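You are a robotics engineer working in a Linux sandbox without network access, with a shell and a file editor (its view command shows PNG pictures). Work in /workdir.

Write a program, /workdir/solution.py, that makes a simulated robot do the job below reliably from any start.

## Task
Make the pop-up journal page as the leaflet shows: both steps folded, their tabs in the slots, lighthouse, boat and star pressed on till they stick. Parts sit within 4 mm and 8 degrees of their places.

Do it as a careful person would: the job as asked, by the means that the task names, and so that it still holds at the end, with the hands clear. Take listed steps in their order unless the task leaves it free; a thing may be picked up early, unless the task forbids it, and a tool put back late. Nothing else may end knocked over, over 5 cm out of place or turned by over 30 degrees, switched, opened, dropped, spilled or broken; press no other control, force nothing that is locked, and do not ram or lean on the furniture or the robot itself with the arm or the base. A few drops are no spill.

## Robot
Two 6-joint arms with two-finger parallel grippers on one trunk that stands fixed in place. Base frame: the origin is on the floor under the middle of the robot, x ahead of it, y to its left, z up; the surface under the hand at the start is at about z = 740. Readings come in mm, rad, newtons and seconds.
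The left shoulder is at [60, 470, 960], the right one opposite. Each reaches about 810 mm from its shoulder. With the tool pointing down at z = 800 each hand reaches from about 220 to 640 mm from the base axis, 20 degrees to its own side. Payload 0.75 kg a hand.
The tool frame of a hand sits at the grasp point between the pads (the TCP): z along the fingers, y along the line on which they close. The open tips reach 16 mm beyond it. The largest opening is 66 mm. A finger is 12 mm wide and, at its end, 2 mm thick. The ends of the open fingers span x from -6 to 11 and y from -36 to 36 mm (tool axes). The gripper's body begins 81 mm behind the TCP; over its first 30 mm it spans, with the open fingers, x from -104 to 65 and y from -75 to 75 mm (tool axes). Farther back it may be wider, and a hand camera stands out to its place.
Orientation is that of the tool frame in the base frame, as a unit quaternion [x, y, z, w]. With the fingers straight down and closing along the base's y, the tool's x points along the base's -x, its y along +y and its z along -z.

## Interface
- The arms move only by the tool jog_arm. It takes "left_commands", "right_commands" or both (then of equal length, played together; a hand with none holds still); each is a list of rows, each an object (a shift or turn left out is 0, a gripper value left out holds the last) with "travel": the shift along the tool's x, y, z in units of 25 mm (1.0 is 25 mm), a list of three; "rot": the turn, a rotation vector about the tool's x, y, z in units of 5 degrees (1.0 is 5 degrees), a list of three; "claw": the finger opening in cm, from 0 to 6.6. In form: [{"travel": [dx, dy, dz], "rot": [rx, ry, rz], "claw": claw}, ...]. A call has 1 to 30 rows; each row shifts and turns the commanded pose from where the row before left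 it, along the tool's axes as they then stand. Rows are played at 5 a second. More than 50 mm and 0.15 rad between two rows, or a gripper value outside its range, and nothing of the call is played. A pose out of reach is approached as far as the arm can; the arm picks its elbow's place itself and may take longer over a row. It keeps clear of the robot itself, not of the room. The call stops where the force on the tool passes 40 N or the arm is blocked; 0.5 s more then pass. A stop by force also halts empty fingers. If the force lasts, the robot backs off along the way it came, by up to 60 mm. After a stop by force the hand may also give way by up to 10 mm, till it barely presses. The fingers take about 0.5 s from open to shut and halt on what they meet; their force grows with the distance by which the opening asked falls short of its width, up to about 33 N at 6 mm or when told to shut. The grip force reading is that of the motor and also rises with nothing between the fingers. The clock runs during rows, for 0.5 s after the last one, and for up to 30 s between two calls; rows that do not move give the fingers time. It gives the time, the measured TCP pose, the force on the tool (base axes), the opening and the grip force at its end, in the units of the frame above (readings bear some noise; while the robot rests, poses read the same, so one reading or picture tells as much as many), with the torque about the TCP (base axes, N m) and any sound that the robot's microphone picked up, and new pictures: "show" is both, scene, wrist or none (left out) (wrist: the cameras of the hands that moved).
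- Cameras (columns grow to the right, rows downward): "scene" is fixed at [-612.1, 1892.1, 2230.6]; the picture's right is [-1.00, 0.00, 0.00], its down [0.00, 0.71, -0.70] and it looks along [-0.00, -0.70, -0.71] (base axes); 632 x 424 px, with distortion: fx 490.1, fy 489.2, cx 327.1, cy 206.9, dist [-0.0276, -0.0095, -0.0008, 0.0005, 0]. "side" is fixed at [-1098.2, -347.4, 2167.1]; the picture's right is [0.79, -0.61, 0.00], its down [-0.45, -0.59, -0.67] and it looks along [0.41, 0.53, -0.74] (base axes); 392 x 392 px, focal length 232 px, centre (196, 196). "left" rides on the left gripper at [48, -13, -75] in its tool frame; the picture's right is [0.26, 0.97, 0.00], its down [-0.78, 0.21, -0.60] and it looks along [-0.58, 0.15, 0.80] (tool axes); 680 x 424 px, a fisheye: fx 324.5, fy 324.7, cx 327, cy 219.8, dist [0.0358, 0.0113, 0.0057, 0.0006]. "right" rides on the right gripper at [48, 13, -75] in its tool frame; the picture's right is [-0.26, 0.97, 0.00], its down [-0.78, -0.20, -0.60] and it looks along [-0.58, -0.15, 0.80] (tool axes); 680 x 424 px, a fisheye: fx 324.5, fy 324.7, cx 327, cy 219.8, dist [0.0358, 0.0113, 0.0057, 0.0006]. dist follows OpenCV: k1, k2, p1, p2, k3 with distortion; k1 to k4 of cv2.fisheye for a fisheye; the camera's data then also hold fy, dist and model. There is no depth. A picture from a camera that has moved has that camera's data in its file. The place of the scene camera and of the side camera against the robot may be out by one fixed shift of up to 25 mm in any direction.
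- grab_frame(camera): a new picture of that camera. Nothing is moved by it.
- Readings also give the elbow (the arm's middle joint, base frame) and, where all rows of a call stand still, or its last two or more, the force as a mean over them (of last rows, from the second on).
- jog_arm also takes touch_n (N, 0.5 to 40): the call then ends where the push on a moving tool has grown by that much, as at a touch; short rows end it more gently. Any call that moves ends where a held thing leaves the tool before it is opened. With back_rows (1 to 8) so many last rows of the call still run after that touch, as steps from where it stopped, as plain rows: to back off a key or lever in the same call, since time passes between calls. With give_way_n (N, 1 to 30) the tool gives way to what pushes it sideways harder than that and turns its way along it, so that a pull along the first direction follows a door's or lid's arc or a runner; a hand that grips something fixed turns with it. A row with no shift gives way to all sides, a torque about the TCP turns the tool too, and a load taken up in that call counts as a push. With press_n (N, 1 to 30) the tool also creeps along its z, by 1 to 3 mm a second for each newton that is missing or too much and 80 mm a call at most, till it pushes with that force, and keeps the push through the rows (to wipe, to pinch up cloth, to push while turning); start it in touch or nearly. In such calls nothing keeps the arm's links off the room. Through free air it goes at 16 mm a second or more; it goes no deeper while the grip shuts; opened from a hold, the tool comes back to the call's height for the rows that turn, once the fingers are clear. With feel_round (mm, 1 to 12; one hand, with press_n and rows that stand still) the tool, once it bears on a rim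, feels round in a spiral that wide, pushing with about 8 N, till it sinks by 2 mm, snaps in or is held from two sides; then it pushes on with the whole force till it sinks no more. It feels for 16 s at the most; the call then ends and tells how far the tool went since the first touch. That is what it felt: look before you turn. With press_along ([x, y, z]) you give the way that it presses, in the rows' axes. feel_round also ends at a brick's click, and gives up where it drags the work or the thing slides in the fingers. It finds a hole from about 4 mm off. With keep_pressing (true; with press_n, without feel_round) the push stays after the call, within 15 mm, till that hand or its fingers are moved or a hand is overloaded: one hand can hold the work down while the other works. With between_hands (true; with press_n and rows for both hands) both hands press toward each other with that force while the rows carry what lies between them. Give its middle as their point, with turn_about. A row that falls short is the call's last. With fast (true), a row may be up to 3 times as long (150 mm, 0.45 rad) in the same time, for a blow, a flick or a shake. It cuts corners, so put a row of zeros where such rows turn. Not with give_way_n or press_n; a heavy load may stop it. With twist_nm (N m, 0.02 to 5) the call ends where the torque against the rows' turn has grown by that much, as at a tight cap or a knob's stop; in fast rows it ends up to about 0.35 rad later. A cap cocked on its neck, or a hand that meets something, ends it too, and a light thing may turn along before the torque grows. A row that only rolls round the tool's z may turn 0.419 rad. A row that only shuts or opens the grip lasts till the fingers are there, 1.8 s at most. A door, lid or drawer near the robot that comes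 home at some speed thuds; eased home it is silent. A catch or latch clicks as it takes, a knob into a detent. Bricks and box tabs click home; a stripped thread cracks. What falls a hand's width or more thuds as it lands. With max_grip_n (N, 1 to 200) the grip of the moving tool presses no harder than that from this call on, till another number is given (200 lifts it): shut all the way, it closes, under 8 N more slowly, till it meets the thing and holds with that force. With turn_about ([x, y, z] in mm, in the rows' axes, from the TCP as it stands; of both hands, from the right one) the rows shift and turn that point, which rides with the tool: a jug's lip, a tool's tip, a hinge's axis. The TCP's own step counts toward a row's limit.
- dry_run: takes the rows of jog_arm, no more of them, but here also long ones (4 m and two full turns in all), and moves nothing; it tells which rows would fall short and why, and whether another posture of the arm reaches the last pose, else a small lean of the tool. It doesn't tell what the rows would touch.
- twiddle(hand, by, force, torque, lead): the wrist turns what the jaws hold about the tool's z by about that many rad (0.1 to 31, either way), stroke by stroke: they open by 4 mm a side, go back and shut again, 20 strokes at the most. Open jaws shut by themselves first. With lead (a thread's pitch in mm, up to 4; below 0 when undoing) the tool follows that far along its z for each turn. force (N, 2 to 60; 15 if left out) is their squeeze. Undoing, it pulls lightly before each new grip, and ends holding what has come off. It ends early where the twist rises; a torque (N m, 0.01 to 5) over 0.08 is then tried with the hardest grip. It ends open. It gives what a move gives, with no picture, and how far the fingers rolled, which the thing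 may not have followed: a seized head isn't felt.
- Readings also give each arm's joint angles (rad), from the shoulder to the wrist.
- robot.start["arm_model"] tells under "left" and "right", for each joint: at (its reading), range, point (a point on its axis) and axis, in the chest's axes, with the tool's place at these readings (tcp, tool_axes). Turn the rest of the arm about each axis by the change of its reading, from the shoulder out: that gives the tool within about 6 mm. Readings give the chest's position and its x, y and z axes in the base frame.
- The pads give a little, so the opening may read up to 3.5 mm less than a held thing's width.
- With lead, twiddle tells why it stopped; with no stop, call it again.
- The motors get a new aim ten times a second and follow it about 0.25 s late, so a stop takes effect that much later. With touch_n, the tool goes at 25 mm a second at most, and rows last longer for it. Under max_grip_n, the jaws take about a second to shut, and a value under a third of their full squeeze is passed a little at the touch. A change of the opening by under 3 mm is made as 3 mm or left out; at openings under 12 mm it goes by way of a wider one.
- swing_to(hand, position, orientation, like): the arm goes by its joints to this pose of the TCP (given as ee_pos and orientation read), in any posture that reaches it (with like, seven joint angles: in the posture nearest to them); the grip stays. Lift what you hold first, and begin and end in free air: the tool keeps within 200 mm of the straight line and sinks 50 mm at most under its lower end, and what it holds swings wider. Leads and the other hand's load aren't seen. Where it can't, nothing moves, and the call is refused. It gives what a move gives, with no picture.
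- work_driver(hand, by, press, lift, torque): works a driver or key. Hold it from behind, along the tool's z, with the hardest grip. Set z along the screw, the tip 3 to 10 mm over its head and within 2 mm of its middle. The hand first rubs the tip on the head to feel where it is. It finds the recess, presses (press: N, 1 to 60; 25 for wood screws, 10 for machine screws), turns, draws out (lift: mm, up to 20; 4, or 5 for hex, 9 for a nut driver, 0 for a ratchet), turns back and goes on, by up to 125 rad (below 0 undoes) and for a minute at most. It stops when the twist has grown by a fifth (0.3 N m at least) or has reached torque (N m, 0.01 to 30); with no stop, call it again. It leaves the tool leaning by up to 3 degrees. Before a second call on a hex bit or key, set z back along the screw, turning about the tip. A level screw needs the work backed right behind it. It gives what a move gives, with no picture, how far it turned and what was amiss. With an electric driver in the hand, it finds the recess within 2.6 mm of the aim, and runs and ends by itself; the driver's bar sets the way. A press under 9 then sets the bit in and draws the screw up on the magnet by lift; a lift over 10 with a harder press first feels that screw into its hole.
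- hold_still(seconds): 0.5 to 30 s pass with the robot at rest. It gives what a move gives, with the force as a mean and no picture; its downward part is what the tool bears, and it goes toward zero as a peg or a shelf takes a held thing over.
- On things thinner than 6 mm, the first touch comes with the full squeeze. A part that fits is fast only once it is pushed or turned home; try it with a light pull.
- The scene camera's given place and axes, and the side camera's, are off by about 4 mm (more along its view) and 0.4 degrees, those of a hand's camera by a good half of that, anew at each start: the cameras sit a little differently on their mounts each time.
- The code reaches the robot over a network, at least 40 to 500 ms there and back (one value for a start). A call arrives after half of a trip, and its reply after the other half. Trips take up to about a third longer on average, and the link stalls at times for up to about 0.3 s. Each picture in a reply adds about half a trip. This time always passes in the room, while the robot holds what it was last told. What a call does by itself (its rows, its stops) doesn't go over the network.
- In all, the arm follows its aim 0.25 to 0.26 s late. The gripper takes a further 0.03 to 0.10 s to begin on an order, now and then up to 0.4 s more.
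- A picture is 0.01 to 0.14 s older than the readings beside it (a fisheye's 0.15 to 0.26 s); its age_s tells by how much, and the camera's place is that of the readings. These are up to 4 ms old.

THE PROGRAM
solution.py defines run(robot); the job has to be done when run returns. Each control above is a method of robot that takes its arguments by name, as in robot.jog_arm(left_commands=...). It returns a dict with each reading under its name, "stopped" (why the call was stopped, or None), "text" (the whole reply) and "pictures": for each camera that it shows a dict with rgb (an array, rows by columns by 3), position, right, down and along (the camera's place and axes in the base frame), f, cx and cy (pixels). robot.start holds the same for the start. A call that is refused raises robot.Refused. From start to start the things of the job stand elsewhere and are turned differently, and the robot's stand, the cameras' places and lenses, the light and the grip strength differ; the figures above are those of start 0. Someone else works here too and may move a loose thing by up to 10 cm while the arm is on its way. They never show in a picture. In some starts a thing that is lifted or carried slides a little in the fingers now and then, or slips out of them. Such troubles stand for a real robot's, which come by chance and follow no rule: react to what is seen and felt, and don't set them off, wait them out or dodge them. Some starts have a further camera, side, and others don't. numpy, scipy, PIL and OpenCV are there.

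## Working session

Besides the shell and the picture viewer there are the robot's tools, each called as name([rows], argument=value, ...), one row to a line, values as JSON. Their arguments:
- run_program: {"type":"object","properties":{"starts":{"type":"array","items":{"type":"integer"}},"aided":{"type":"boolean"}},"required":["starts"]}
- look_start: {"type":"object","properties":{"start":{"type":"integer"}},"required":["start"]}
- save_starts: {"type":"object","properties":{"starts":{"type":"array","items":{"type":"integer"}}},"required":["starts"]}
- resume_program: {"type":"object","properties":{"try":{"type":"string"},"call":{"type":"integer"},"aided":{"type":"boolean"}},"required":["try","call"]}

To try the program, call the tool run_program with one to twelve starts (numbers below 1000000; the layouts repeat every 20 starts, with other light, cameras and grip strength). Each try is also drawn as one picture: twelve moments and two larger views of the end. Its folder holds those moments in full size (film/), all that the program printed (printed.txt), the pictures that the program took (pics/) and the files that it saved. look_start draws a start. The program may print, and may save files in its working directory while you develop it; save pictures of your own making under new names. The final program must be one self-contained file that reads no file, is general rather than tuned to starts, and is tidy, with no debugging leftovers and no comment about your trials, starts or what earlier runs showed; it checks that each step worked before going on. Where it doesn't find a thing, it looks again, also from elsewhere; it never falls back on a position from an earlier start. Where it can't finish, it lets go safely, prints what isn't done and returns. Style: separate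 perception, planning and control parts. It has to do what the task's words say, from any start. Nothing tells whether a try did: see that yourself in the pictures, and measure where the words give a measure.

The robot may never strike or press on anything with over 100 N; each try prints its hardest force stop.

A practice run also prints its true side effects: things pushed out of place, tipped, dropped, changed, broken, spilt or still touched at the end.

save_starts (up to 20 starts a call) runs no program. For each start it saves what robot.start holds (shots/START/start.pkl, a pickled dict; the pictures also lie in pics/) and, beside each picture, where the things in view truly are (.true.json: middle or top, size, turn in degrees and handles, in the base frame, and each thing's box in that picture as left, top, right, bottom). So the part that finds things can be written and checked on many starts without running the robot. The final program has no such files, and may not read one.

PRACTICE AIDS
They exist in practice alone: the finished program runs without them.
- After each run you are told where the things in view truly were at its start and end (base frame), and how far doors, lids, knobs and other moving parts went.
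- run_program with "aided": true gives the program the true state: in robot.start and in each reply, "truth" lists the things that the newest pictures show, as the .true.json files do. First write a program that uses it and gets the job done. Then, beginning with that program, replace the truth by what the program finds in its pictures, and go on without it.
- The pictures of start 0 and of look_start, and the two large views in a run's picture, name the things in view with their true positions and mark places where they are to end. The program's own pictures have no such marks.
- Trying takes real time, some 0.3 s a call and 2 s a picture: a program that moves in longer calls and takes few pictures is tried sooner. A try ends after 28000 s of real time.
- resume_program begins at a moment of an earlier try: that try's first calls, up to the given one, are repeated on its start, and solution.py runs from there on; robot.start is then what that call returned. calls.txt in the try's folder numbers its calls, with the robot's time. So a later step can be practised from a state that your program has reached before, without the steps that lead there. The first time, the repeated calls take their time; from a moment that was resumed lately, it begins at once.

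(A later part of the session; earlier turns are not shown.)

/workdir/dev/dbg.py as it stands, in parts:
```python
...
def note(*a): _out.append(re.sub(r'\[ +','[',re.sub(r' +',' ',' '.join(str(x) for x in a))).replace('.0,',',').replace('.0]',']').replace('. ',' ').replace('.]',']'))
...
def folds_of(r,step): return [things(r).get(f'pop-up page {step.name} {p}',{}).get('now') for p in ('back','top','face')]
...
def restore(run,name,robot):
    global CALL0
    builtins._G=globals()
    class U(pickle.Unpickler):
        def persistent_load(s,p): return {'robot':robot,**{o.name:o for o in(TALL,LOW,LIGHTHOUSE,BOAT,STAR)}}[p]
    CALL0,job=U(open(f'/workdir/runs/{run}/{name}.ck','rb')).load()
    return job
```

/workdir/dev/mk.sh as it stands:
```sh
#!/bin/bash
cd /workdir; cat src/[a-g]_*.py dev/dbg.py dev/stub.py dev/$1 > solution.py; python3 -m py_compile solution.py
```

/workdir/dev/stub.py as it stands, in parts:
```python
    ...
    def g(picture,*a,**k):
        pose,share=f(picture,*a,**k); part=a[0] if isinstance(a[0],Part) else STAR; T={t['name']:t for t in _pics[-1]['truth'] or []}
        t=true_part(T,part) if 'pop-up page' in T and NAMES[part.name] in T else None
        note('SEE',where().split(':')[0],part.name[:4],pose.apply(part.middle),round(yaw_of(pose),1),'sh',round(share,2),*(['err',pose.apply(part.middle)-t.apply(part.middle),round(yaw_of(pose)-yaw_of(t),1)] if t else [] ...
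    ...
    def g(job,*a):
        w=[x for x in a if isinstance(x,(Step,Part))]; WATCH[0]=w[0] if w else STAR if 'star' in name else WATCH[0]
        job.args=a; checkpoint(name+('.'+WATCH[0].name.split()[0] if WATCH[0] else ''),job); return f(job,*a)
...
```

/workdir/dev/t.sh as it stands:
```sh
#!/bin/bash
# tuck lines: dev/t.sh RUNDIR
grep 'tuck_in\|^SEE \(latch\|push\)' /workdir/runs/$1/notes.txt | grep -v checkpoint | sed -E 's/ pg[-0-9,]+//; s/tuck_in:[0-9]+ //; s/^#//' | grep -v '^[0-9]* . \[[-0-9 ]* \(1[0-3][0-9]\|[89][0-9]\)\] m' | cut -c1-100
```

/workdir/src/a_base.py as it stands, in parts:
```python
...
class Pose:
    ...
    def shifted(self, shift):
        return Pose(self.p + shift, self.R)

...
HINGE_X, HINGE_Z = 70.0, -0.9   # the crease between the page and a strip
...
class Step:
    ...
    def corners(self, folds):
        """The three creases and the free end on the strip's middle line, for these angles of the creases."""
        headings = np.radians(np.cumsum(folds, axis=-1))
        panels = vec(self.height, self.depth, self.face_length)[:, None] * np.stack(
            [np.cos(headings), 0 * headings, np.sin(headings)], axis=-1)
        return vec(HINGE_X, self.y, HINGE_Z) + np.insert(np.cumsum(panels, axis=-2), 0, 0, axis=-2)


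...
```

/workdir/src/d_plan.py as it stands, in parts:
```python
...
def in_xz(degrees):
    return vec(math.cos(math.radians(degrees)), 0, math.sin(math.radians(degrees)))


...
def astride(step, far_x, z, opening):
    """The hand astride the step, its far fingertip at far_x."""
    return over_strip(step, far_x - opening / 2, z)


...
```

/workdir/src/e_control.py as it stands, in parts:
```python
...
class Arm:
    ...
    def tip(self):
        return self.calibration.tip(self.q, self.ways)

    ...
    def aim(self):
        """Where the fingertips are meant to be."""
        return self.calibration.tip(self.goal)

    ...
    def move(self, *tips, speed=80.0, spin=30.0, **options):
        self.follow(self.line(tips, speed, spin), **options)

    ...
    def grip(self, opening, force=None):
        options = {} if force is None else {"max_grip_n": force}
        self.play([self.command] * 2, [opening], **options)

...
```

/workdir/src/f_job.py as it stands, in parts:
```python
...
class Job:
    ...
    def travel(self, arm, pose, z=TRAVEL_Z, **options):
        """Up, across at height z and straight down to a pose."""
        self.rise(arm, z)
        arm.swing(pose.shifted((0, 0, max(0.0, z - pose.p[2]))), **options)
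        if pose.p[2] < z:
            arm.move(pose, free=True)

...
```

run_program(starts=[1,2,8,13,11,12], aided=true)

```text
start 1: the program ran to its end; ended at 951 s after 504 calls; force stops 0; side effects: none; picture: runs/058_start1/film.png
truly, at the start (base frame, mm): gummed lighthouse cutout middle [302.0, 250.0, 796.0], turned -90.0 degrees; gummed boat cutout middle [300.0, -190.0, 783.0], turned -90.0 degrees; gummed paper star middle [400.0, 250.0, 779.0], turned -90.0 degrees; pop-up page low step back middle [341.0, -22.0, 750.0], turned to 0.1 degrees (shut 90.0, open 0.0); pop-up page middle [252.0, 30.0, 750.0], turned -90.0 degrees; pop-up page low step top middle [386.0, -22.0, 750.0], turned to 0.0 degrees (shut 90.0, open 0.0); pop-up project board middle [330.0, 30.0, 759.0], turned -90.0 degrees; pop-up page tall step back middle [348.0, 88.0, 750.0], turned to 0.1 degrees (shut 90.0, open 0.0); pop-up page low step face middle [431.0, -22.0, 750.0], turned to 0.0 degrees (shut 90.0, open 0.0); pop-up page tall step top middle [393.0, 88.0, 750.0], turned to 0.0 degrees (shut 90.0, open 0.0); pop-up page tall step face middle [438.0, 88.0, 750.0], turned to 0.0 degrees (shut 90.0, open 0.0); cotton cloth middle [498.0, 569.0, 759.0], its own corners [[569.0, 681.0, 755.0], [473.0, 645.0, 741.0], [364.0, 637.0, 741.0], [544.0, 463.0, 741.0]], 31% lying open; pop-up leaflet middle [605.0, 30.0, 873.0], turned -90.0 degrees
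truly, at the end (base frame, mm): gummed lighthouse cutout middle [325.0, 91.0, 799.0], turned -91.0 degrees; gummed boat cutout middle [309.0, -18.0, 785.0], turned -91.0 degrees; gummed paper star middle [266.0, 98.0, 751.0], turned -92.0 degrees; pop-up page tall step top middle [345.0, 91.0, 802.0], turned to 90.0 degrees (shut 90.0, open 0.0); pop-up page tall step face middle [327.0, 91.0, 776.0], turned to 90.7 degrees (shut 90.0, open 0.0); pop-up page low step top middle [337.0, -19.0, 788.0], turned to 92.2 degrees (shut 90.0, open 0.0); pop-up page tall step back middle [365.0, 90.0, 776.0], turned to 90.1 degrees (shut 90.0, open 0.0); pop-up page low step face middle [311.0, -18.0, 769.0], turned to 89.1 degrees (shut 90.0, open 0.0); pop-up page low step back middle [363.0, -20.0, 769.0], turned to 87.8 degrees (shut 90.0, open 0.0); cotton cloth middle [498.0, 569.0, 759.0], its own corners [[569.0, 681.0, 755.0], [473.0, 645.0, 741.0], [364.0, 637.0, 741.0], [544.0, 463.0, 741.0]], 31% lying open; pop-up page middle [293.0, 34.0, 750.0], turned -91.0 degrees; pop-up project board middle [331.0, 31.0, 759.0], turned -90.0 degrees
truly, parts that move: pop-up page low step back turns from 90 (shut) to 0 (open) degrees: 0.1 at the start, 0 to 88.9 on the way, 87.8 at the end; pop-up page low step top turns from 90 (shut) to 0 (open) degrees: 0 at the start, 0 to 111.8 on the way, 92.2 at the end; pop-up page tall step back turns from 90 (shut) to 0 (open) degrees: 0.1 at the start, 0 to 133.7 on the way, 90.1 at the end; pop-up page low step face turns from 90 (shut) to 0 (open) degrees: 0 at the start, 0 to 98.7 on the way, 89.1 at the end; pop-up page tall step top turns from 90 (shut) to 0 (open) degrees: 0 at the start, 0 to 110.9 on the way, 90 at the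 end; pop-up page tall step face turns from 90 (shut) to 0 (open) degrees: 0 at the start, 0 to 95.2 on the way, 90.7 at the end
The lighthouse sits 1.0 mm and 0.6 degrees off its place.
The boat sits 1.2 mm and 0.8 degrees off its place.
The star sits 1.4 mm and 0.3 degrees off its place.
The page is done.

start 2: the program ran to its end; ended at 842 s after 402 calls; force stops 0; side effects: none; picture: runs/058_start2/film.png
truly, at the start (base frame, mm): gummed lighthouse cutout middle [402.0, 250.0, 796.0], turned -90.0 degrees; gummed boat cutout middle [400.0, -190.0, 783.0], turned -90.0 degrees; gummed paper star middle [500.0, 250.0, 779.0], turned -90.0 degrees; pop-up page middle [352.0, 30.0, 750.0], turned -90.0 degrees; pop-up page low step back middle [441.0, -22.0, 750.0], turned to 0.1 degrees (shut 90.0, open 0.0); pop-up page low step top middle [486.0, -22.0, 750.0], turned to 0.0 degrees (shut 90.0, open 0.0); pop-up project board middle [430.0, 30.0, 759.0], turned -90.0 degrees; pop-up page low step face middle [531.0, -22.0, 750.0], turned to 0.0 degrees (shut 90.0, open 0.0); pop-up page tall step back middle [448.0, 88.0, 750.0], turned to 0.1 degrees (shut 90.0, open 0.0); pop-up page tall step top middle [493.0, 88.0, 750.0], turned to 0.0 degrees (shut 90.0, open 0.0); pop-up page tall step face middle [538.0, 88.0, 750.0], turned to 0.0 degrees (shut 90.0, open 0.0); pop-up leaflet middle [705.0, 30.0, 873.0], turned -90.0 degrees
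truly, at the end (base frame, mm): gummed lighthouse cutout middle [383.0, 88.0, 799.0], turned -90.0 degrees; gummed boat cutout middle [370.0, -20.0, 786.0], turned -90.0 degrees; gummed paper star middle [321.0, 92.0, 752.0], turned -89.0 degrees; pop-up page tall step top middle [404.0, 89.0, 802.0], turned to 92.4 degrees (shut 90.0, open 0.0); pop-up page tall step face middle [384.0, 89.0, 776.0], turned to 88.2 degrees (shut 90.0, open 0.0); pop-up page low step top middle [398.0, -21.0, 789.0], turned to 92.1 degrees (shut 90.0, open 0.0); pop-up page tall step back middle [422.0, 90.0, 776.0], turned to 87.6 degrees (shut 90.0, open 0.0); pop-up page low step face middle [371.0, -21.0, 771.0], turned to 89.2 degrees (shut 90.0, open 0.0); pop-up page low step back middle [423.0, -20.0, 769.0], turned to 86.2 degrees (shut 90.0, open 0.0); cotton cloth middle [598.0, 569.0, 759.0], its own corners [[670.0, 681.0, 755.0], [573.0, 645.0, 741.0], [464.0, 637.0, 741.0], [644.0, 463.0, 741.0]], 31% lying open; pop-up page middle [351.0, 31.0, 750.0], turned -90.0 degrees; pop-up project board middle [432.0, 30.0, 759.0], turned -90.0 degrees
truly, parts that move: pop-up page low step back turns from 90 (shut) to 0 (open) degrees: 0.1 at the start, 0 to 87.9 on the way, 86.2 at the end; pop-up page low step top turns from 90 (shut) to 0 (open) degrees: 0 at the start, 0 to 111.3 on the way, 92.1 at the end; pop-up page low step face turns from 90 (shut) to 0 (open) degrees: 0 at the start, 0 to 99.5 on the way, 89.2 at the end; pop-up page tall step back turns from 90 (shut) to 0 (open) degrees: 0.1 at the start, 0 to 131 on the way, 87.6 at the end; pop-up page tall step top turns from 90 (shut) to 0 (open) degrees: 0 at the start, 0 to 106.4 on the way, 92.4 at the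 end; pop-up page tall step face turns from 90 (shut) to 0 (open) degrees: 0 at the start, 0 to 94.8 on the way, 88.2 at the end
The lighthouse sits 2.3 mm and 1.9 degrees off its place.
The boat sits 2.4 mm and 2.7 degrees off its place.
The star sits 1.2 mm and 1.1 degrees off its place.
The page is done.

start 8: the program ran to its end; ended at 823 s after 395 calls; force stops 0; side effects: none; picture: runs/058_start8/film.png
truly, at the start (base frame, mm): gummed lighthouse cutout middle [302.0, 250.0, 796.0], turned -90.0 degrees; gummed boat cutout middle [300.0, -190.0, 783.0], turned -90.0 degrees; gummed paper star middle [400.0, 250.0, 779.0], turned -90.0 degrees; pop-up page low step back middle [341.0, -22.0, 750.0], turned to 0.1 degrees (shut 90.0, open 0.0); pop-up page middle [252.0, 30.0, 750.0], turned -90.0 degrees; pop-up page low step top middle [386.0, -22.0, 750.0], turned to 0.0 degrees (shut 90.0, open 0.0); pop-up project board middle [330.0, 30.0, 759.0], turned -90.0 degrees; pop-up page low step face middle [431.0, -22.0, 750.0], turned to 0.0 degrees (shut 90.0, open 0.0); pop-up page tall step top middle [393.0, 88.0, 750.0], turned to 0.0 degrees (shut 90.0, open 0.0); pop-up page tall step face middle [438.0, 88.0, 750.0], turned to 0.0 degrees (shut 90.0, open 0.0); pop-up page tall step back middle [348.0, 88.0, 750.0], turned to 0.1 degrees (shut 90.0, open 0.0); cotton cloth middle [498.0, 569.0, 759.0], its own corners [[570.0, 681.0, 755.0], [473.0, 645.0, 741.0], [364.0, 637.0, 741.0], [544.0, 463.0, 741.0]], 31% lying open; pop-up leaflet middle [612.0, 7.0, 873.0], turned -92.0 degrees
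truly, at the end (base frame, mm): gummed lighthouse cutout middle [324.0, 86.0, 799.0], turned -91.0 degrees; gummed boat cutout middle [308.0, -22.0, 785.0], turned -91.0 degrees; gummed paper star middle [264.0, 92.0, 751.0], turned -92.0 degrees; pop-up page tall step top middle [344.0, 86.0, 802.0], turned to 89.7 degrees (shut 90.0, open 0.0); pop-up page low step top middle [336.0, -24.0, 788.0], turned to 91.6 degrees (shut 90.0, open 0.0); pop-up page tall step face middle [326.0, 87.0, 776.0], turned to 91.1 degrees (shut 90.0, open 0.0); pop-up page tall step back middle [364.0, 86.0, 776.0], turned to 90.4 degrees (shut 90.0, open 0.0); pop-up page low step face middle [310.0, -23.0, 769.0], turned to 89.7 degrees (shut 90.0, open 0.0); pop-up page low step back middle [362.0, -24.0, 769.0], turned to 88.4 degrees (shut 90.0, open 0.0); cotton cloth middle [498.0, 569.0, 759.0], its own corners [[570.0, 681.0, 755.0], [473.0, 645.0, 741.0], [364.0, 637.0, 741.0], [544.0, 463.0, 741.0]], 31% lying open; pop-up page middle [292.0, 29.0, 750.0], turned -91.0 degrees; pop-up project board middle [331.0, 29.0, 759.0], turned -90.0 degrees
truly, parts that move: pop-up page low step back turns from 90 (shut) to 0 (open) degrees: 0.1 at the start, 0 to 90.3 on the way, 88.4 at the end; pop-up page low step top turns from 90 (shut) to 0 (open) degrees: 0 at the start, -0.1 to 110.3 on the way, 91.6 at the end; pop-up page low step face turns from 90 (shut) to 0 (open) degrees: 0 at the start, 0 to 96.7 on the way, 89.7 at the end; pop-up page tall step top turns from 90 (shut) to 0 (open) degrees: 0 at the start, 0 to 111.1 on the way, 89.7 at the end; pop-up page tall step face turns from 90 (shut) to 0 (open) degrees: 0 at the start, 0 to 96.2 on the way, 91.1 at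 the end; pop-up page tall step back turns from 90 (shut) to 0 (open) degrees: 0.1 at the start, 0 to 133.2 on the way, 90.4 at the end
The lighthouse sits 1.1 mm and 0.9 degrees off its place.
The boat sits 0.8 mm and 0.4 degrees off its place.
The star sits 0.3 mm and 0.4 degrees off its place.
The page is done.

start 13: the program ran to its end; ended at 432 s after 231 calls; force stops 0; side effects: none; picture: runs/058_start13/film.png
truly, at the start (base frame, mm): gummed lighthouse cutout middle [402.0, 200.0, 796.0], turned -90.0 degrees; gummed boat cutout middle [400.0, -240.0, 783.0], turned -90.0 degrees; gummed paper star middle [500.0, 200.0, 779.0], turned -90.0 degrees; pop-up page low step back middle [441.0, -72.0, 750.0], turned to 0.1 degrees (shut 90.0, open 0.0); pop-up page low step top middle [486.0, -72.0, 750.0], turned to 0.0 degrees (shut 90.0, open 0.0); pop-up page middle [352.0, -20.0, 750.0], turned -90.0 degrees; pop-up project board middle [430.0, -20.0, 759.0], turned -90.0 degrees; pop-up page low step face middle [531.0, -72.0, 750.0], turned to 0.0 degrees (shut 90.0, open 0.0); pop-up page tall step back middle [448.0, 38.0, 750.0], turned to 0.1 degrees (shut 90.0, open 0.0); pop-up page tall step top middle [493.0, 38.0, 750.0], turned to 0.0 degrees (shut 90.0, open 0.0); pop-up page tall step face middle [538.0, 38.0, 750.0], turned to 0.0 degrees (shut 90.0, open 0.0); pop-up leaflet middle [712.0, -14.0, 873.0], turned -91.0 degrees
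truly, at the end (base frame, mm): gummed lighthouse cutout middle [331.0, 36.0, 752.0], turned -90.0 degrees; gummed boat cutout middle [401.0, -240.0, 783.0], turned -90.0 degrees; gummed paper star middle [501.0, 200.0, 779.0], turned -90.0 degrees; pop-up page tall step top middle [405.0, 38.0, 803.0], turned to 88.4 degrees (shut 90.0, open 0.0); pop-up page low step top middle [402.0, -72.0, 788.0], turned to 96.4 degrees (shut 90.0, open 0.0); pop-up page tall step face middle [386.0, 38.0, 778.0], turned to 90.5 degrees (shut 90.0, open 0.0); pop-up page tall step back middle [424.0, 38.0, 776.0], turned to 89.7 degrees (shut 90.0, open 0.0); pop-up page low step face middle [374.0, -72.0, 770.0], turned to 83.3 degrees (shut 90.0, open 0.0); pop-up page low step back middle [426.0, -72.0, 769.0], turned to 82.4 degrees (shut 90.0, open 0.0); cotton cloth middle [598.0, 519.0, 759.0], its own corners [[670.0, 631.0, 755.0], [573.0, 595.0, 741.0], [464.0, 587.0, 741.0], [644.0, 413.0, 741.0]], 31% lying open; pop-up page middle [354.0, -19.0, 750.0], turned -90.0 degrees; pop-up project board middle [431.0, -20.0, 759.0], turned -90.0 degrees
truly, parts that move: pop-up page low step back turns from 90 (shut) to 0 (open) degrees: 0.1 at the start, 0 to 87 on the way, 82.4 at the end; pop-up page low step top turns from 90 (shut) to 0 (open) degrees: 0 at the start, 0 to 112 on the way, 96.4 at the end; pop-up page low step face turns from 90 (shut) to 0 (open) degrees: 0 at the start, 0 to 96.7 on the way, 83.3 at the end; pop-up page tall step back turns from 90 (shut) to 0 (open) degrees: 0.1 at the start, 0 to 133.9 on the way, 89.7 at the end; pop-up page tall step top turns from 90 (shut) to 0 (open) degrees: 0 at the start, 0 to 110.4 on the way, 88.4 at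 the end; pop-up page tall step face turns from 90 (shut) to 0 (open) degrees: 0 at the start, 0 to 97.1 on the way, 90.5 at the end
Stopped: the lighthouse does not stand at its step.  Not done: the lighthouse, the boat, the star.

start 11: the program ran to its end; ended at 548 s after 281 calls; force stops 0; side effects: none; picture: runs/058_start11/film.png
truly, at the start (base frame, mm): gummed lighthouse cutout middle [352.0, 250.0, 796.0], turned -90.0 degrees; gummed boat cutout middle [350.0, -190.0, 783.0], turned -90.0 degrees; gummed paper star middle [450.0, 250.0, 779.0], turned -90.0 degrees; pop-up page middle [302.0, 30.0, 750.0], turned -90.0 degrees; pop-up page low step back middle [391.0, -22.0, 750.0], turned to 0.1 degrees (shut 90.0, open 0.0); pop-up page tall step back middle [398.0, 88.0, 750.0], turned to 0.1 degrees (shut 90.0, open 0.0); pop-up project board middle [380.0, 30.0, 759.0], turned -90.0 degrees; pop-up page low step top middle [436.0, -22.0, 750.0], turned to 0.0 degrees (shut 90.0, open 0.0); pop-up page tall step top middle [443.0, 88.0, 750.0], turned to 0.0 degrees (shut 90.0, open 0.0); pop-up page tall step face middle [488.0, 88.0, 750.0], turned to 0.0 degrees (shut 90.0, open 0.0); pop-up page low step face middle [481.0, -22.0, 750.0], turned to 0.0 degrees (shut 90.0, open 0.0); pop-up leaflet middle [662.0, 49.0, 873.0], turned -89.0 degrees
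truly, at the end (base frame, mm): gummed lighthouse cutout middle [335.0, 88.0, 799.0], turned -90.0 degrees; gummed boat cutout middle [283.0, -15.0, 752.0], turned -91.0 degrees; gummed paper star middle [451.0, 250.0, 779.0], turned -90.0 degrees; pop-up page tall step top middle [356.0, 89.0, 802.0], turned to 89.2 degrees (shut 90.0, open 0.0); pop-up page low step top middle [353.0, -21.0, 788.0], turned to 94.6 degrees (shut 90.0, open 0.0); pop-up page tall step face middle [338.0, 89.0, 776.0], turned to 91.9 degrees (shut 90.0, open 0.0); pop-up page tall step back middle [375.0, 88.0, 776.0], turned to 91.2 degrees (shut 90.0, open 0.0); pop-up page low step face middle [325.0, -21.0, 771.0], turned to 85.6 degrees (shut 90.0, open 0.0); pop-up page low step back middle [377.0, -22.0, 769.0], turned to 84.1 degrees (shut 90.0, open 0.0); cotton cloth middle [548.0, 569.0, 759.0], its own corners [[619.0, 681.0, 755.0], [523.0, 645.0, 741.0], [414.0, 637.0, 741.0], [594.0, 463.0, 741.0]], 31% lying open; pop-up page middle [306.0, 31.0, 750.0], turned -90.0 degrees; pop-up project board middle [381.0, 30.0, 759.0], turned -90.0 degrees
truly, parts that move: pop-up page low step back turns from 90 (shut) to 0 (open) degrees: 0.1 at the start, 0 to 89.5 on the way, 84.1 at the end; pop-up page tall step back turns from 90 (shut) to 0 (open) degrees: 0.1 at the start, 0 to 131.9 on the way, 91.2 at the end; pop-up page low step top turns from 90 (shut) to 0 (open) degrees: 0 at the start, 0 to 112 on the way, 94.6 at the end; pop-up page tall step top turns from 90 (shut) to 0 (open) degrees: 0 at the start, 0 to 111.7 on the way, 89.2 at the end; pop-up page tall step face turns from 90 (shut) to 0 (open) degrees: 0 at the start, 0 to 95.9 on the way, 91.9 at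 the end; pop-up page low step face turns from 90 (shut) to 0 (open) degrees: 0 at the start, 0 to 99.8 on the way, 85.6 at the end
The lighthouse sits 1.0 mm and 1.6 degrees off its place.
Stopped: the boat does not stand at its step.  Not done: the boat, the star.

start 12: the program ran to its end; ended at 824 s after 345 calls; force stops 0; side effects: none; picture: runs/058_start12/film.png
truly, at the start (base frame, mm): gummed lighthouse cutout middle [302.0, 200.0, 796.0], turned -90.0 degrees; gummed boat cutout middle [300.0, -240.0, 783.0], turned -90.0 degrees; gummed paper star middle [400.0, 200.0, 779.0], turned -90.0 degrees; pop-up page low step back middle [341.0, -72.0, 750.0], turned to 0.1 degrees (shut 90.0, open 0.0); pop-up page middle [252.0, -20.0, 750.0], turned -90.0 degrees; pop-up project board middle [330.0, -20.0, 759.0], turned -90.0 degrees; pop-up page low step top middle [386.0, -72.0, 750.0], turned to 0.0 degrees (shut 90.0, open 0.0); pop-up page tall step back middle [348.0, 38.0, 750.0], turned to 0.1 degrees (shut 90.0, open 0.0); pop-up page low step face middle [431.0, -72.0, 750.0], turned to 0.0 degrees (shut 90.0, open 0.0); pop-up page tall step top middle [393.0, 38.0, 750.0], turned to 0.0 degrees (shut 90.0, open 0.0); pop-up page tall step face middle [438.0, 38.0, 750.0], turned to 0.0 degrees (shut 90.0, open 0.0); pop-up leaflet middle [605.0, -20.0, 873.0], turned -90.0 degrees; cotton cloth middle [498.0, 519.0, 759.0], its own corners [[570.0, 631.0, 755.0], [473.0, 595.0, 741.0], [364.0, 587.0, 741.0], [544.0, 413.0, 741.0]], 31% lying open
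truly, at the end (base frame, mm): gummed lighthouse cutout middle [326.0, 36.0, 798.0], turned -90.0 degrees; gummed boat cutout middle [312.0, -72.0, 785.0], turned -90.0 degrees; gummed paper star middle [401.0, 201.0, 779.0], turned -90.0 degrees; pop-up page tall step top middle [347.0, 38.0, 802.0], turned to 90.3 degrees (shut 90.0, open 0.0); pop-up page tall step face middle [328.0, 38.0, 776.0], turned to 90.6 degrees (shut 90.0, open 0.0); pop-up page low step top middle [339.0, -72.0, 788.0], turned to 90.6 degrees (shut 90.0, open 0.0); pop-up page tall step back middle [366.0, 38.0, 776.0], turned to 89.9 degrees (shut 90.0, open 0.0); pop-up page low step face middle [314.0, -72.0, 769.0], turned to 90.9 degrees (shut 90.0, open 0.0); pop-up page low step back middle [365.0, -72.0, 769.0], turned to 89.6 degrees (shut 90.0, open 0.0); cotton cloth middle [498.0, 519.0, 759.0], its own corners [[570.0, 631.0, 755.0], [473.0, 595.0, 741.0], [364.0, 587.0, 741.0], [544.0, 413.0, 741.0]], 31% lying open; pop-up page middle [295.0, -20.0, 750.0], turned -90.0 degrees; pop-up project board middle [332.0, -19.0, 759.0], turned -90.0 degrees
truly, parts that move: pop-up page low step back turns from 90 (shut) to 0 (open) degrees: 0.1 at the start, 0 to 89.7 on the way, 89.6 at the end; pop-up page low step top turns from 90 (shut) to 0 (open) degrees: 0 at the start, 0 to 110.1 on the way, 90.6 at the end; pop-up page tall step back turns from 90 (shut) to 0 (open) degrees: 0.1 at the start, 0 to 132.3 on the way, 89.9 at the end; pop-up page low step face turns from 90 (shut) to 0 (open) degrees: 0 at the start, 0 to 98.1 on the way, 90.9 at the end; pop-up page tall step top turns from 90 (shut) to 0 (open) degrees: 0 at the start, 0 to 109.1 on the way, 90.3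 at the end; pop-up page tall step face turns from 90 (shut) to 0 (open) degrees: 0 at the start, 0 to 92.8 on the way, 90.6 at the end
The lighthouse sits 2.0 mm and 0.3 degrees off its place.
The boat sits 0.1 mm and 0.7 degrees off its place.
Stopped: the fingers don't get hold of the star.  Not done: the star.
```

```bash
cd /workdir; cat > dev/c.sh <<'E'
#!/bin/bash
# cutout release lines: dev/c.sh RUNDIR
grep 'stand_cutout:\|shear_off:\|SEE view_cut' /workdir/runs/$1/notes.txt | sed -E 's/ pg[-0-9,]+//; s/(stand_cutout|shear_off):[0-9]+ //; s/^#//; s/ g[0-9]+//; s/yaw //; s/tilt /t/; s/ err.*//' | awk '/^SEE/{if(!s)print; s=1; next}{s=0; print}' | cut -c1-100
E
chmod +x dev/c.sh; for s in 13 11 1; do echo "== $s"; dev/c.sh 058_start$s; done; grep -c 'tuck_in.*click' runs/058*/notes.txt; grep -c 'SEE latch' runs/058*/notes.txt
```

```text
== 13
180 l [29 58 77] m [2 1 0.8] w 1.0 [22.7 57.1 4.3] -1.0 t86 [90 88 90]
181 l [28 56 78] m [1.8 -0.3 1.3] w 1.0 [22.7 56.1 5.3] -1.0 t86 [90 88 90]
182 l [27 59 74] m [0.2 1.9 -2.2] w 1.0 [20.7 58.1 1.3] -1.0 t86 [90 88 90]
183 l [27 56 78] m [0.2 -0.4 1.4] w 1.0 [20.7 56.1 5.3] -1.0 t86 [90 88 90]
184 l [29 54 75] m [1.2 -2.5 2 ] w 1.0 [22.7 54.1 2.3] -1.0 t86 [90 88 90]
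185 l [29 53 75] m [1 -4.1 2 ] w 8.2 [25.7 52.2 1.3] -4.0 t86 [90 88 90]
186 l [26 56 64] m [-2.8 -0.6 -3.3] w 8.2 [25.4 54.1 0.2] -4.0 t88 [90 88 90]
187 l [26 58 60] m [-2.9 0.9 -4.5] w 23.8 [25.7 54.2 0.3] -4.0 t86 [90 88 90]
188 l [27 55 113] m [-0.9 -1.2 -0.4] w 23.8 [25.7 54.2 0.3] -4.0 t86 [90 88 90]
SEE view_cutout ligh [29.4 53.9 46.6] -1.9 sh 1.0
210 l [27 59 74] m [0.9 1.8 -0.1] w 1.0 [21.7 59 4.3] 0.0 t86 [90 88 90]
211 l [27 58 73] m [1 0.2 -0.7] w 1.0 [21.7 57 3.3] 0.0 t86 [90 88 90]
212 l [29 56 70] m [1.2 -1.5 -0.1] w 1.0 [22.7 56 0.3] 0.0 t86 [90 88 90]
213 l [28 55 70] m [0.4 -2.4 0.2] w 8.2 [29.2 55 0.2] 0.0 t89 [90 88 90]
214 l [26 58 61] m [-2.2 0.6 -2.8] w 8.2 [28.3 55 0.3] 0.0 t94 [90 88 90]
215 l [26 59 57] m [-2.5 1.2 -4.4] w 24.1 [28.4 55 -0.2] 0.0 t99 [90 88 90]
216 l [28 58 110] m [0.7 0.6 -0.7] w 24.1 [24 55 1.2] 0.0 t180 [90 88 90]
SEE view_cutout ligh [36 61.5 45.5] 0.4 sh 0.0
== 11
176 l [25 58 75] m [-0.2 1 0.1] w 1.0 [19.7 59 3.3] 0.0 t86 [90 88 91]
177 l [26 57 75] m [0.3 0.3 -0 ] w 1.0 [19.7 58 3.3] 0.0 t86 [90 88 91]
178 l [27 54 72] m [0.3 -2.5 0.6] w 1.0 [20.7 55 0.3] 0.0 t86 [90 88 91]
179 l [27 55 71] m [0.4 -2.1 -0.2] w 8.1 [21.1 55.1 0.5] -1.0 t84 [90 88 91]
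180 l [25 58 62] m [-2.1 1.1 -4 ] w 8.1 [21.9 55.1 0.4] -1.0 t85 [90 88 91]
181 l [26 58 59] m [-2.1 1.4 -3.4] w 24.1 [20.6 55.1 0.8] -1.0 t81 [90 88 91]
182 l [27 56 112] m [0.7 -0.7 0.1] w 24.1 [20.6 55.1 0.8] -1.0 t81 [90 88 91]
SEE view_cutout ligh [29.2 55.4 46.6] 0.1 sh 1.0
202 l [26 58 75] m [0.6 0.6 0.5] w 1.0 [20.7 58 3.3] 0.0 t86 [90 88 91]
203 l [27 57 71] m [0.9 -0.6 0.7] w 1.0 [21.7 57 0.3] 0.0 t86 [90 88 91]
204 l [28 57 70] m [1.1 -0.5 -0.2] w 8.1 [20.3 57 0.6] 0.0 t83 [90 88 91]
205 l [27 59 61] m [-0.8 1.7 -3.7] w 8.1 [21.3 57 0.6] 0.0 t83 [90 88 91]
206 l [26 60 57] m [-1.9 2 -4.7] w 24.1 [21.6 57 0.8] 0.0 t81 [90 88 91]
207 l [27 57 111] m [0.4 -0.5 0.3] w 24.1 [21.6 57 0.8] 0.0 t81 [90 88 91]
SEE view_cutout ligh [29.2 57.5 46.5] 0.6 sh 1.0
260 r [17 -51 61] m [1.4 -0.6 0.2] w 1.0 [13.8 -53 3.2] -1.0 t88 [84 95 86]
261 r [15 -50 61] m [-0.2 0.1 0.2] w 1.0 [11.8 -52 4.2] 0.0 t88 [84 95 86]
262 r [17 -48 58] m [0 2.2 0.4] w 1.0 [12.2 -50 0.2] 0.0 t87 [84 95 86]
263 r [18 -46 58] m [1.2 4 0.7] w 8.1 [14.6 -46.9 0.3] -2.0 t86 [84 95 86]
264 r [14 -53 46] m [-3.1 -2.1 -5.5] w 8.1 [15.4 -48 0.3] -1.0 t94 [84 95 86]
265 r [15 -53 42] m [-3 -3 -6.3] w 24.1 [14.5 -47.1 -0.2] -1.0 t101 [84 95 86]
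266 r [19 -49 98] m [2.2 1.3 0.8] w 24.1 [11 -46.6 1.2] -1.0 t180 [84 95 86]
SEE view_cutout boat [23.3 -62.5 32.9] 0.1 sh 0.06
== 1
246 l [28 56 75] m [0.5 -0.3 -0.5] w 0.9 [22.7 57.5 2.3] 0.0 t86 [88 90 90]
247 l [30 54 73] m [0.7 -2.2 1.4] w 0.9 [24.8 55.5 1.3] 0.0 t86 [88 90 90]
248 l [30 55 73] m [1.1 -1.6 1 ] w 7.9 [27.8 54.6 0.3] 0.0 t86 [88 90 90]
249 l [27 59 62] m [-2.8 2.2 -3.7] w 7.9 [27.4 54.5 0.2] 0.0 t88 [88 90 90]
250 l [27 59 58] m [-2.5 2.2 -4.5] w 23.9 [28 54.6 0.4] 0.0 t85 [88 90 90]
251 l [28 55 112] m [-1 -1.3 -0.2] w 23.9 [28 54.6 0.4] 0.0 t85 [88 90 90]
SEE view_cutout ligh [32.8 54.5 46.4] 0.1 sh 1.0
273 l [27 54 76] m [-0.7 -0.8 0.6] w 0.9 [22.7 56.5 4.3] -1.0 t86 [88 90 90]
274 l [28 53 72] m [-0.7 -1.6 0.1] w 0.9 [23.7 56.5 0.3] -1.0 t86 [88 90 90]
275 l [29 52 72] m [0.5 -2.3 0 ] w 7.9 [27.6 55.8 0.3] -6.0 t87 [88 90 90]
276 l [27 56 63] m [-2.5 1.6 -3.1] w 7.9 [26.4 55.6 0.2] -4.0 t88 [88 90 90]
277 l [28 57 59] m [-1.6 2.5 -3.8] w 23.9 [25.9 55.8 0.4] -4.0 t85 [88 90 90]
278 l [29 54 112] m [0.2 -0.7 0.2] w 23.9 [25.9 55.8 0.4] -4.0 t85 [88 90 90]
SEE view_cutout ligh [31.1 55.3 46.7] -1.9 sh 1.0
302 l [29 57 76] m [1 0.3 0 ] w 0.9 [23.7 58.5 3.3] 0.0 t86 [88 90 90]
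303 l [30 56 73] m [0.7 -0.6 0.1] w 0.9 [23.7 56.5 0.3] 0.0 t86 [88 90 90]
304 l [29 55 72] m [0.3 -1.4 -0.2] w 7.9 [24.1 56.5 0.5] 0.0 t84 [87 90 90]
305 l [28 58 62] m [-2.5 1.5 -4.2] w 7.9 [23.9 57.5 0.4] 0.0 t85 [87 90 90]
306 l [28 59 59] m [-2.3 2.1 -4.3] w 24.4 [23.6 57.5 0.8] 0.0 t81 [87 90 90]
307 l [29 56 112] m [0.3 -0.3 -0.4] w 24.4 [23.6 57.5 0.8] 0.0 t81 [87 90 90]
SEE view_cutout ligh [32.3 56.9 46.6] 0.4 sh 1.0
359 r [15 -50 63] m [0.4 0.2 0.2] w 1.1 [12.7 -51.7 4.2] -1.0 t88 [85 94 88]
360 r [16 -50 59] m [0.3 0.5 -0.2] w 1.1 [13.7 -51.7 0.2] -1.0 t88 [85 94 88]
361 r [16 -50 59] m [0.6 0.9 -0.2] w 8.2 [16.1 -51.8 0.2] 2.0 t87 [85 94 88]
362 r [15 -52 50] m [-1.4 -1.4 -3.4] w 8.2 [15.1 -51.7 0.2] 1.0 t87 [85 94 88]
363 r [16 -54 45] m [-1.2 -2.9 -5.1] w 24.2 [15.5 -51.7 0.3] 1.0 t86 [85 94 88]
364 r [17 -51 98] m [1.3 0 -1.5] w 24.2 [15.5 -51.7 0.3] 1.0 t86 [85 94 88]
SEE view_cutout boat [18.8 -52.2 33.4] 0.8 sh 1.0
runs/058_start1/notes.txt:2
runs/058_start11/notes.txt:2
runs/058_start12/notes.txt:2
runs/058_start13/notes.txt:2
runs/058_start2/notes.txt:2
runs/058_start8/notes.txt:2
runs/058_start1/notes.txt:8
runs/058_start11/notes.txt:2
runs/058_start12/notes.txt:2
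runs/058_start13/notes.txt:2
runs/058_start2/notes.txt:2
runs/058_start8/notes.txt:4
```

```bash
cd /workdir && grep 'take_star:\|SEE find star' runs/058_start12/notes.txt | sed -E 's/ pg[-0-9,]+//; s/take_star:[0-9]+ //; s/^#//' | cut -c1-110 | head -24; echo; grep 'take_star:\|SEE find star' runs/058_start8/notes.txt | sed -E 's/ pg[-0-9,]+//; s/take_star:[0-9]+ //; s/^#//' | cut -c1-110
```

```text
SEE find star [105.5 218.1 29.1] -0.2 sh 0.96 err [-0.5 -3.9 0.9] -0.2
306 l [106 266 128] m [-0.1 1.7 -2.2] w 13.9 g0 [106 222 28.2] yaw 0.0 tilt 0
307 l [105 265 24] m [-0.7 1.1 -1.9] w 13.9 g0 [106 222 28.2] yaw 0.0 tilt 0
308 l [106 265 24] m [-0.1 1 -1.9] w 13.9 g0 [106 222 28.2] yaw 0.0 tilt 0
309 l [106 265 27] m [-0.1 0.7 0.3] w 13.9 g0 [106 222 28.2] yaw 0.0 tilt 0
310 l [106 239 26] m [0.8 0.1 0.2] w 13.9 g0 [106 222 28.2] yaw 0.0 tilt 0
311 l [107 239 27] m [1.6 -0.1 1.1] w 5.5 g5 [106 222 29.2] yaw 0.0 tilt 0
312 l [107 239 27] m [1.5 -0.2 1.2] w 5.3 g5 [106 222 29.2] yaw 0.0 tilt 0
313 l [104 263 27] m [-1.8 -0.7 0.8] w 14.4 g0 [107 221 28.2] yaw 0.0 tilt 0
SEE find star [105.6 218.4 29.2] -0.0 sh 0.96 err [-1.4 -2.6 1 ] -0.0
318 l [106 265 128] m [0 1.1 -1.7] w 16.5 g0 [107 221 28.2] yaw 0.0 tilt 0
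319 l [105 265 26] m [-0.3 0.9 -0.6] w 13.5 g0 [107 221 28.2] yaw 0.0 tilt 0
320 l [105 265 25] m [-0.2 1.2 -0.8] w 13.5 g0 [107 221 28.2] yaw 0.0 tilt 0
321 l [105 265 26] m [-0.5 0.4 -0 ] w 13.5 g0 [107 221 28.2] yaw 0.0 tilt 0
322 l [107 239 27] m [1 0.3 0.5] w 13.5 g0 [107 221 28.2] yaw 0.0 tilt 0
323 l [106 239 26] m [0.7 -0 0.1] w 13.5 g0 [107 221 28.2] yaw 0.0 tilt 0
324 l [106 240 29] m [0.7 0.3 2.4] w 4.4 g6 [107 221 29.2] yaw 0.0 tilt 0
325 l [106 239 29] m [0.7 0.3 2.6] w 4.4 g6 [107 221 30.2] yaw 0.0 tilt 0
326 l [104 264 27] m [-1.7 -0.3 0.2] w 14.2 g0 [106 221 28.2] yaw 0.0 tilt 0
SEE find star [105.2 218.7 29.1] 0.0 sh 0.96 err [-0.8 -2.3 0.9] 0.0
331 l [105 268 129] m [0.1 3.1 -1.3] w 16.7 g0 [106 221 28.2] yaw 0.0 tilt 0
332 l [106 267 25] m [0.9 2 -1 ] w 13.7 g0 [106 221 28.2] yaw 0.0 tilt 0
333 l [105 265 25] m [-0.6 0.9 -1.2] w 13.7 g0 [106 221 28.2] yaw 0.0 tilt 0
334 l [105 265 26] m [-0.2 0.2 -0.6] w 13.7 g0 [106 221 28.2] yaw 0.0 tilt 0

SEE find star [102.9 221.2 29 ] 0.9 sh 1.0 err [-0.2 -3.6 0.8] -0.1
325 l [101 269 129] m [-1 2.2 -1.4] w 14.3 g0 [103.1 224.8 28.2] yaw 1.0 tilt 0
326 l [101 268 25] m [-0.8 1.4 -1.2] w 14.3 g0 [103.1 224.8 28.2] yaw 1.0 tilt 0
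327 l [102 267 25] m [-0.5 0.3 -1.2] w 14.3 g0 [103.1 224.8 28.2] yaw 1.0 tilt 0
328 l [102 267 26] m [0.2 0.1 -0.1] w 14.3 g0 [103.1 224.8 28.2] yaw 1.0 tilt 0
329 l [105 243 26] m [2.4 0.9 0.2] w 14.3 g0 [103.1 224.8 28.2] yaw 1.0 tilt 0
330 l [101 242 25] m [-1.2 -0.2 -0.8] w 14.3 g0 [103.1 224.8 28.2] yaw 1.0 tilt 0
331 l [102 242 26] m [-0.2 -0.2 0.4] w 14.3 g0 [103.1 224.8 28.2] yaw 1.0 tilt 0
332 l [104 241 33] m [1.2 -1.4 7.2] w 1.3 g13 [103.1 222.8 32.2] yaw -3.0 tilt 0
333 l [104 240 33] m [1.3 -1.5 7.4] w 1.1 g12 [103.1 222.8 32.2] yaw -2.0 tilt 0
334 l [100 236 48] m [-2.1 0.4 -0.4] w 0.8 g12 [100.1 221.8 38.2] yaw -3.0 tilt 30
335 l [100 236 48] m [-2.2 0.3 -0.3] w 0.8 g11 [99.1 221.8 38.2] yaw -3.0 tilt 30
336 l [102 235 79] m [-0.9 -0.6 0.9] w 0.8 g11 [101.1 222.8 66.2] yaw -3.0 tilt 42
```

```bash
cd /workdir && for s in 1 8; do echo "== $s"; dev/t.sh 058_start$s | sed -E 's/ g[0-9]+//' | grep -v ' [lr] \[-\?[0-9] '; done | cut -c1-84 | head -90
```

```text
== 1
SEE push_over tall [45 55 39] 0.73 true [44 57 38]
SEE push_over tall [68 48 39] 1.0 true [68 48 38]
77 l [40 67 17] m [2 -1.3 -1.2] w 66.0 [91 89 57] tab [1.9 6.4]
80 l [52 68 29] m [2.2 -0.3 -0.9] w 40.9 [88 84 94] tab [30.8 3.3]
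81 l [51 70 18] m [1.2 2.4 -0.7] w 40.9 [90 87 91] tab [30.6 -0.2]
82 l [51 70 17] m [0.6 2 -0.7] w 40.8 [90 88 91] tab [30.8 -0.2]
83 l [52 69 16] m [0.9 1.5 -0.7] w 40.6 [88 91 89] tab [31.7 -0.7] click
84 l [53 68 17] m [2.3 -0.4 -0.4] w 65.6 [88 91 89] tab [31.7 -0.7]
SEE latch tall [88 90 88] 0.87 true [88 91 89]
SEE push_over low [85 21 54] 0.78 true [86 59 44]
155 r [41 -64 17] m [2.6 -2.1 -0.1] w 66.0 [86 100 48] tab [-2.3 1 ]
156 r [42 -64 20] m [-1 -2.3 -2.5] w 59.3 [88 93 68] tab [4.8 0.2]
157 r [44 -63 22] m [1.2 -1.4 -0.7] w 66.0 [87 92 65] tab [2.7 3.5]
SEE latch low [84 95 85] 0.41 true [84 59 46]
SEE latch low [83 25 49] 0.84 true [84 59 46]
166 r [42 -63 18] m [3.9 -1.1 0.6] w 66.0 [83 102 48] tab [-1.1 2 ]
167 r [42 -63 21] m [-0.4 -1.4 -2.1] w 58.9 [88 92 69] tab [5.3 0.3]
168 r [44 -63 22] m [1.1 -0.9 -0.8] w 66.0 [86 92 64] tab [2.8 3.8]
SEE latch low [83 95 84] 0.41 true [83 59 46]
SEE latch low [82 26 47] 0.84 true [83 59 46]
177 r [43 -62 18] m [4.5 -0 0.7] w 66.0 [82 102 49] tab [0 2]
178 r [42 -62 21] m [-0.3 0 -1.7] w 57.9 [89 91 74] tab [7.7 0.1]
179 r [44 -60 19] m [1.7 1.6 7.5] w 58.2 [86 94 74] tab [9.9 0 ]
180 r [43 -62 12] m [0.5 -0.4 -0.2] w 66.0 [83 99 62] tab [5.5 0.4]
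SEE latch low [79 99 92] 0.41 true [80 59 46]
SEE latch low [79 29 43] 0.8 true [80 59 46]
189 r [41 -62 18] m [3.3 -0.4 1.1] w 66.0 [85 98 53] tab [-0.7 2.6]
192 r [44 -63 23] m [1.7 -0.8 -0.4] w 56.0 [87 84 92] tab [15.8 7.1]
193 r [44 -64 12] m [1.9 -1.5 -0.5] w 56.1 [85 93 85] tab [16.5 -0.2]
194 r [44 -64 9] m [0.9 -1.7 -2.1] w 55.7 [85 94 85] tab [17.1 -0.8] click
195 r [45 -62 9] m [1.9 -0.4 -1.9] w 65.7 [85 94 85] tab [17.1 -0.8]
SEE latch low [86 93 85] 0.96 true [85 94 85]
== 8
SEE push_over tall [47 55 40] 0.8 true [46 57 39]
SEE push_over tall [67 49 37] 0.97 true [69 47 39]
80 l [39 67 17] m [1.4 -0.8 -0.6] w 65.9 [92 86 59] tab [1.9 7.6]
81 l [50 68 28] m [0.7 0.3 -2.1] w 40.5 [90 82 96] tab [30.4 3.5]
82 l [52 67 20] m [2.3 -0.9 1.3] w 40.2 [88 90 90] tab [32.3 -0.9] click
83 l [50 69 18] m [0.8 0.9 -1.1] w 65.9 [88 90 90] tab [32.3 -0.9]
SEE latch tall [89 90 89] 0.87 true [88 90 90]
SEE push_over low [89 19 55] 0.71 true [90 60 42]
153 r [40 -62 17] m [1.7 -0.2 0.4] w 65.9 [88 99 43] tab [-5.1 0.5]
154 r [39 -64 19] m [-3.7 -1.7 -3.7] w 61.2 [87 97 55] tab [0 0.4]
155 r [41 -62 23] m [-1.2 0.4 -0.1] w 65.9 [86 95 58] tab [0.3 3.5]
SEE latch low [80 99 87] 0.41 true [82 60 45]
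SEE latch low [81 27 46] 0.84 true [82 60 45]
164 r [43 -63 18] m [4.6 -1 1 ] w 65.9 [82 101 52] tab [0.7 2.4]
165 r [42 -63 21] m [-0.6 -1.4 -2.4] w 57.3 [90 89 78] tab [9.6 0.1]
168 r [44 -63 14] m [1.1 -0.6 1.7] w 56.6 [88 91 84] tab [14.7 -0.1]
171 r [45 -60 11] m [1.3 1.7 0.4] w 55.9 [86 92 87] tab [16.9 0.3]
172 r [45 -60 11] m [0.8 2.3 0.9] w 55.9 [86 92 86] tab [16.8 -0.3]
173 r [45 -60 10] m [-0.2 2.2 1 ] w 55.9 [86 92 86] tab [16.7 -0.2]
174 r [45 -60 9] m [-1 2.4 1.1] w 55.9 [86 92 86] tab [16.7 -0.2]
175 r [45 -60 7] m [-1.9 2.5 0.2] w 55.9 [86 93 85] tab [17.1 -0.7] click
176 r [46 -60 6] m [-0.4 1.7 -1.2] w 65.8 [86 93 85] tab [17.1 -0.7]
SEE latch low [86 93 85] 0.96 true [86 93 85]
```

```bash
cd /workdir && grep 'checkpoint latch' runs/058_start{1,8}/notes.txt; cat > dev/g6.py <<'E'
RUN='058_start8'
def body(robot):
    job=restore(RUN,'latch.low',robot); step,folds=job.args; arm=job.arms[step.side]; h=step.height; shut=step.depth+4
    for s,z0,z1,z2 in [(26,17,17,23),(26,17,21,23),(26,15,15,18),(26,17,17,19),(30,15,18,20),(13,17,21,23),(22,17,19,21)]*2:
        f=folds_of(arm.reply,step); b=f[0] if f[0] else folds[0]
        c=step.corners((b,57,44)); clear=c[1,0]+7; land=c[2]+s*in_xz(b+101)
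        way=[(land[0]+66,2.3*h),(land[0]+66,land[2]-4),(clear,h+6),(clear,h),(clear-2,.8*h),(HINGE_X+9,.65*h),(HINGE_X+3,.54*h),(HINGE_X+1,z0)]
        poses=[astride(step,x,z,66) for x,z in way]
        job.travel(arm,poses[0],z=100); out=[]
        def st():
            f=folds_of(arm.reply,step); c=step.corners(f); p=arm.tip.p-arm.opening/2*X
            out.append('%s s%.0f tab%.0f z%.0f w%.0f'%(np.round(f).astype(int),(p-c[2])@in_xz(sum(f)),(c[3]+3*in_xz(sum(f)))[2],p[2],arm.opening))
        arm.move(*poses[1:4],speed=20); st(); arm.move(*poses[4:],speed=20); st()
        if z1>z0: arm.move(astride(step,HINGE_X+1,z1,66),speed=15)
        arm.move(astride(step,HINGE_X+.5,z2,shut),speed=15,opening=shut,evenly=True); st()
        arm.grip(66); arm.move(arm.aim.shifted(70*Z),speed=40)
        note('RES',s,z0,z1,z2,'b%.0f'%b,*out,arm.clicks)
E
dev/mk.sh g6.py
```

```text
runs/058_start1/notes.txt:checkpoint latch.tall 72
runs/058_start1/notes.txt:checkpoint latch.low 151
runs/058_start8/notes.txt:checkpoint latch.tall 75
runs/058_start8/notes.txt:checkpoint latch.low 149
```

resume_program(try="058_start8", call=149, aided=true)

```text
start 8: the program ran to its end; ended at 552 s after 122 calls; force stops 0; side effects: popup page is still touched; picture: runs/059_start8/film.png
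truly, at the start (base frame, mm): gummed lighthouse cutout middle [302.0, 250.0, 796.0], turned -90.0 degrees; gummed boat cutout middle [300.0, -190.0, 783.0], turned -90.0 degrees; gummed paper star middle [400.0, 250.0, 779.0], turned -90.0 degrees; pop-up page low step back middle [341.0, -22.0, 750.0], turned to 0.1 degrees (shut 90.0, open 0.0); pop-up page middle [252.0, 30.0, 750.0], turned -90.0 degrees; pop-up page low step top middle [386.0, -22.0, 750.0], turned to 0.0 degrees (shut 90.0, open 0.0); pop-up project board middle [330.0, 30.0, 759.0], turned -90.0 degrees; pop-up page low step face middle [431.0, -22.0, 750.0], turned to 0.0 degrees (shut 90.0, open 0.0); pop-up page tall step top middle [393.0, 88.0, 750.0], turned to 0.0 degrees (shut 90.0, open 0.0); pop-up page tall step face middle [438.0, 88.0, 750.0], turned to 0.0 degrees (shut 90.0, open 0.0); pop-up page tall step back middle [348.0, 88.0, 750.0], turned to 0.1 degrees (shut 90.0, open 0.0); cotton cloth middle [498.0, 569.0, 759.0], its own corners [[570.0, 681.0, 755.0], [473.0, 645.0, 741.0], [364.0, 637.0, 741.0], [544.0, 463.0, 741.0]], 31% lying open; pop-up leaflet middle [612.0, 7.0, 873.0], turned -92.0 degrees
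truly, at the end (base frame, mm): gummed lighthouse cutout middle [305.0, 250.0, 796.0], turned -90.0 degrees; gummed boat cutout middle [301.0, -190.0, 783.0], turned -90.0 degrees; gummed paper star middle [402.0, 250.0, 779.0], turned -90.0 degrees; pop-up page tall step face middle [295.0, 84.0, 778.0], turned to 90.3 degrees (shut 90.0, open 0.0); pop-up page low step face middle [280.0, -26.0, 817.0], turned to 53.3 degrees (shut 90.0, open 0.0); pop-up page low step top middle [318.0, -26.0, 804.0], turned to 60.0 degrees (shut 90.0, open 0.0); pop-up page tall step top middle [314.0, 84.0, 803.0], turned to 89.8 degrees (shut 90.0, open 0.0); pop-up page tall step back middle [333.0, 84.0, 776.0], turned to 88.2 degrees (shut 90.0, open 0.0); pop-up page middle [261.0, 26.0, 750.0], turned -90.0 degrees; pop-up page low step back middle [335.0, -26.0, 769.0], turned to 79.9 degrees (shut 90.0, open 0.0); pop-up project board middle [332.0, 30.0, 759.0], turned -90.0 degrees; pop-up leaflet middle [612.0, 7.0, 873.0], turned -92.0 degrees
truly, parts that move: pop-up page low step back turns from 90 (shut) to 0 (open) degrees: 0.1 at the start, 0 to 90.8 on the way, 79.9 at the end; pop-up page low step top turns from 90 (shut) to 0 (open) degrees: 0 at the start, -0.1 to 110.3 on the way, 60 at the end; pop-up page low step face turns from 90 (shut) to 0 (open) degrees: 0 at the start, 0 to 96.7 on the way, 53.3 at the end; pop-up page tall step top turns from 90 (shut) to 0 (open) degrees: 0 at the start, 0 to 111.1 on the way, 89.8 at the end; pop-up page tall step face turns from 90 (shut) to 0 (open) degrees: 0 at the start, 0 to 96.2 on the way, 90.3 at the end; pop-up page tall step back turns from 90 (shut) to 0 (open) degrees: 0.1 at the start, 0 to 133.2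 on the way, 88.2 at the end
```

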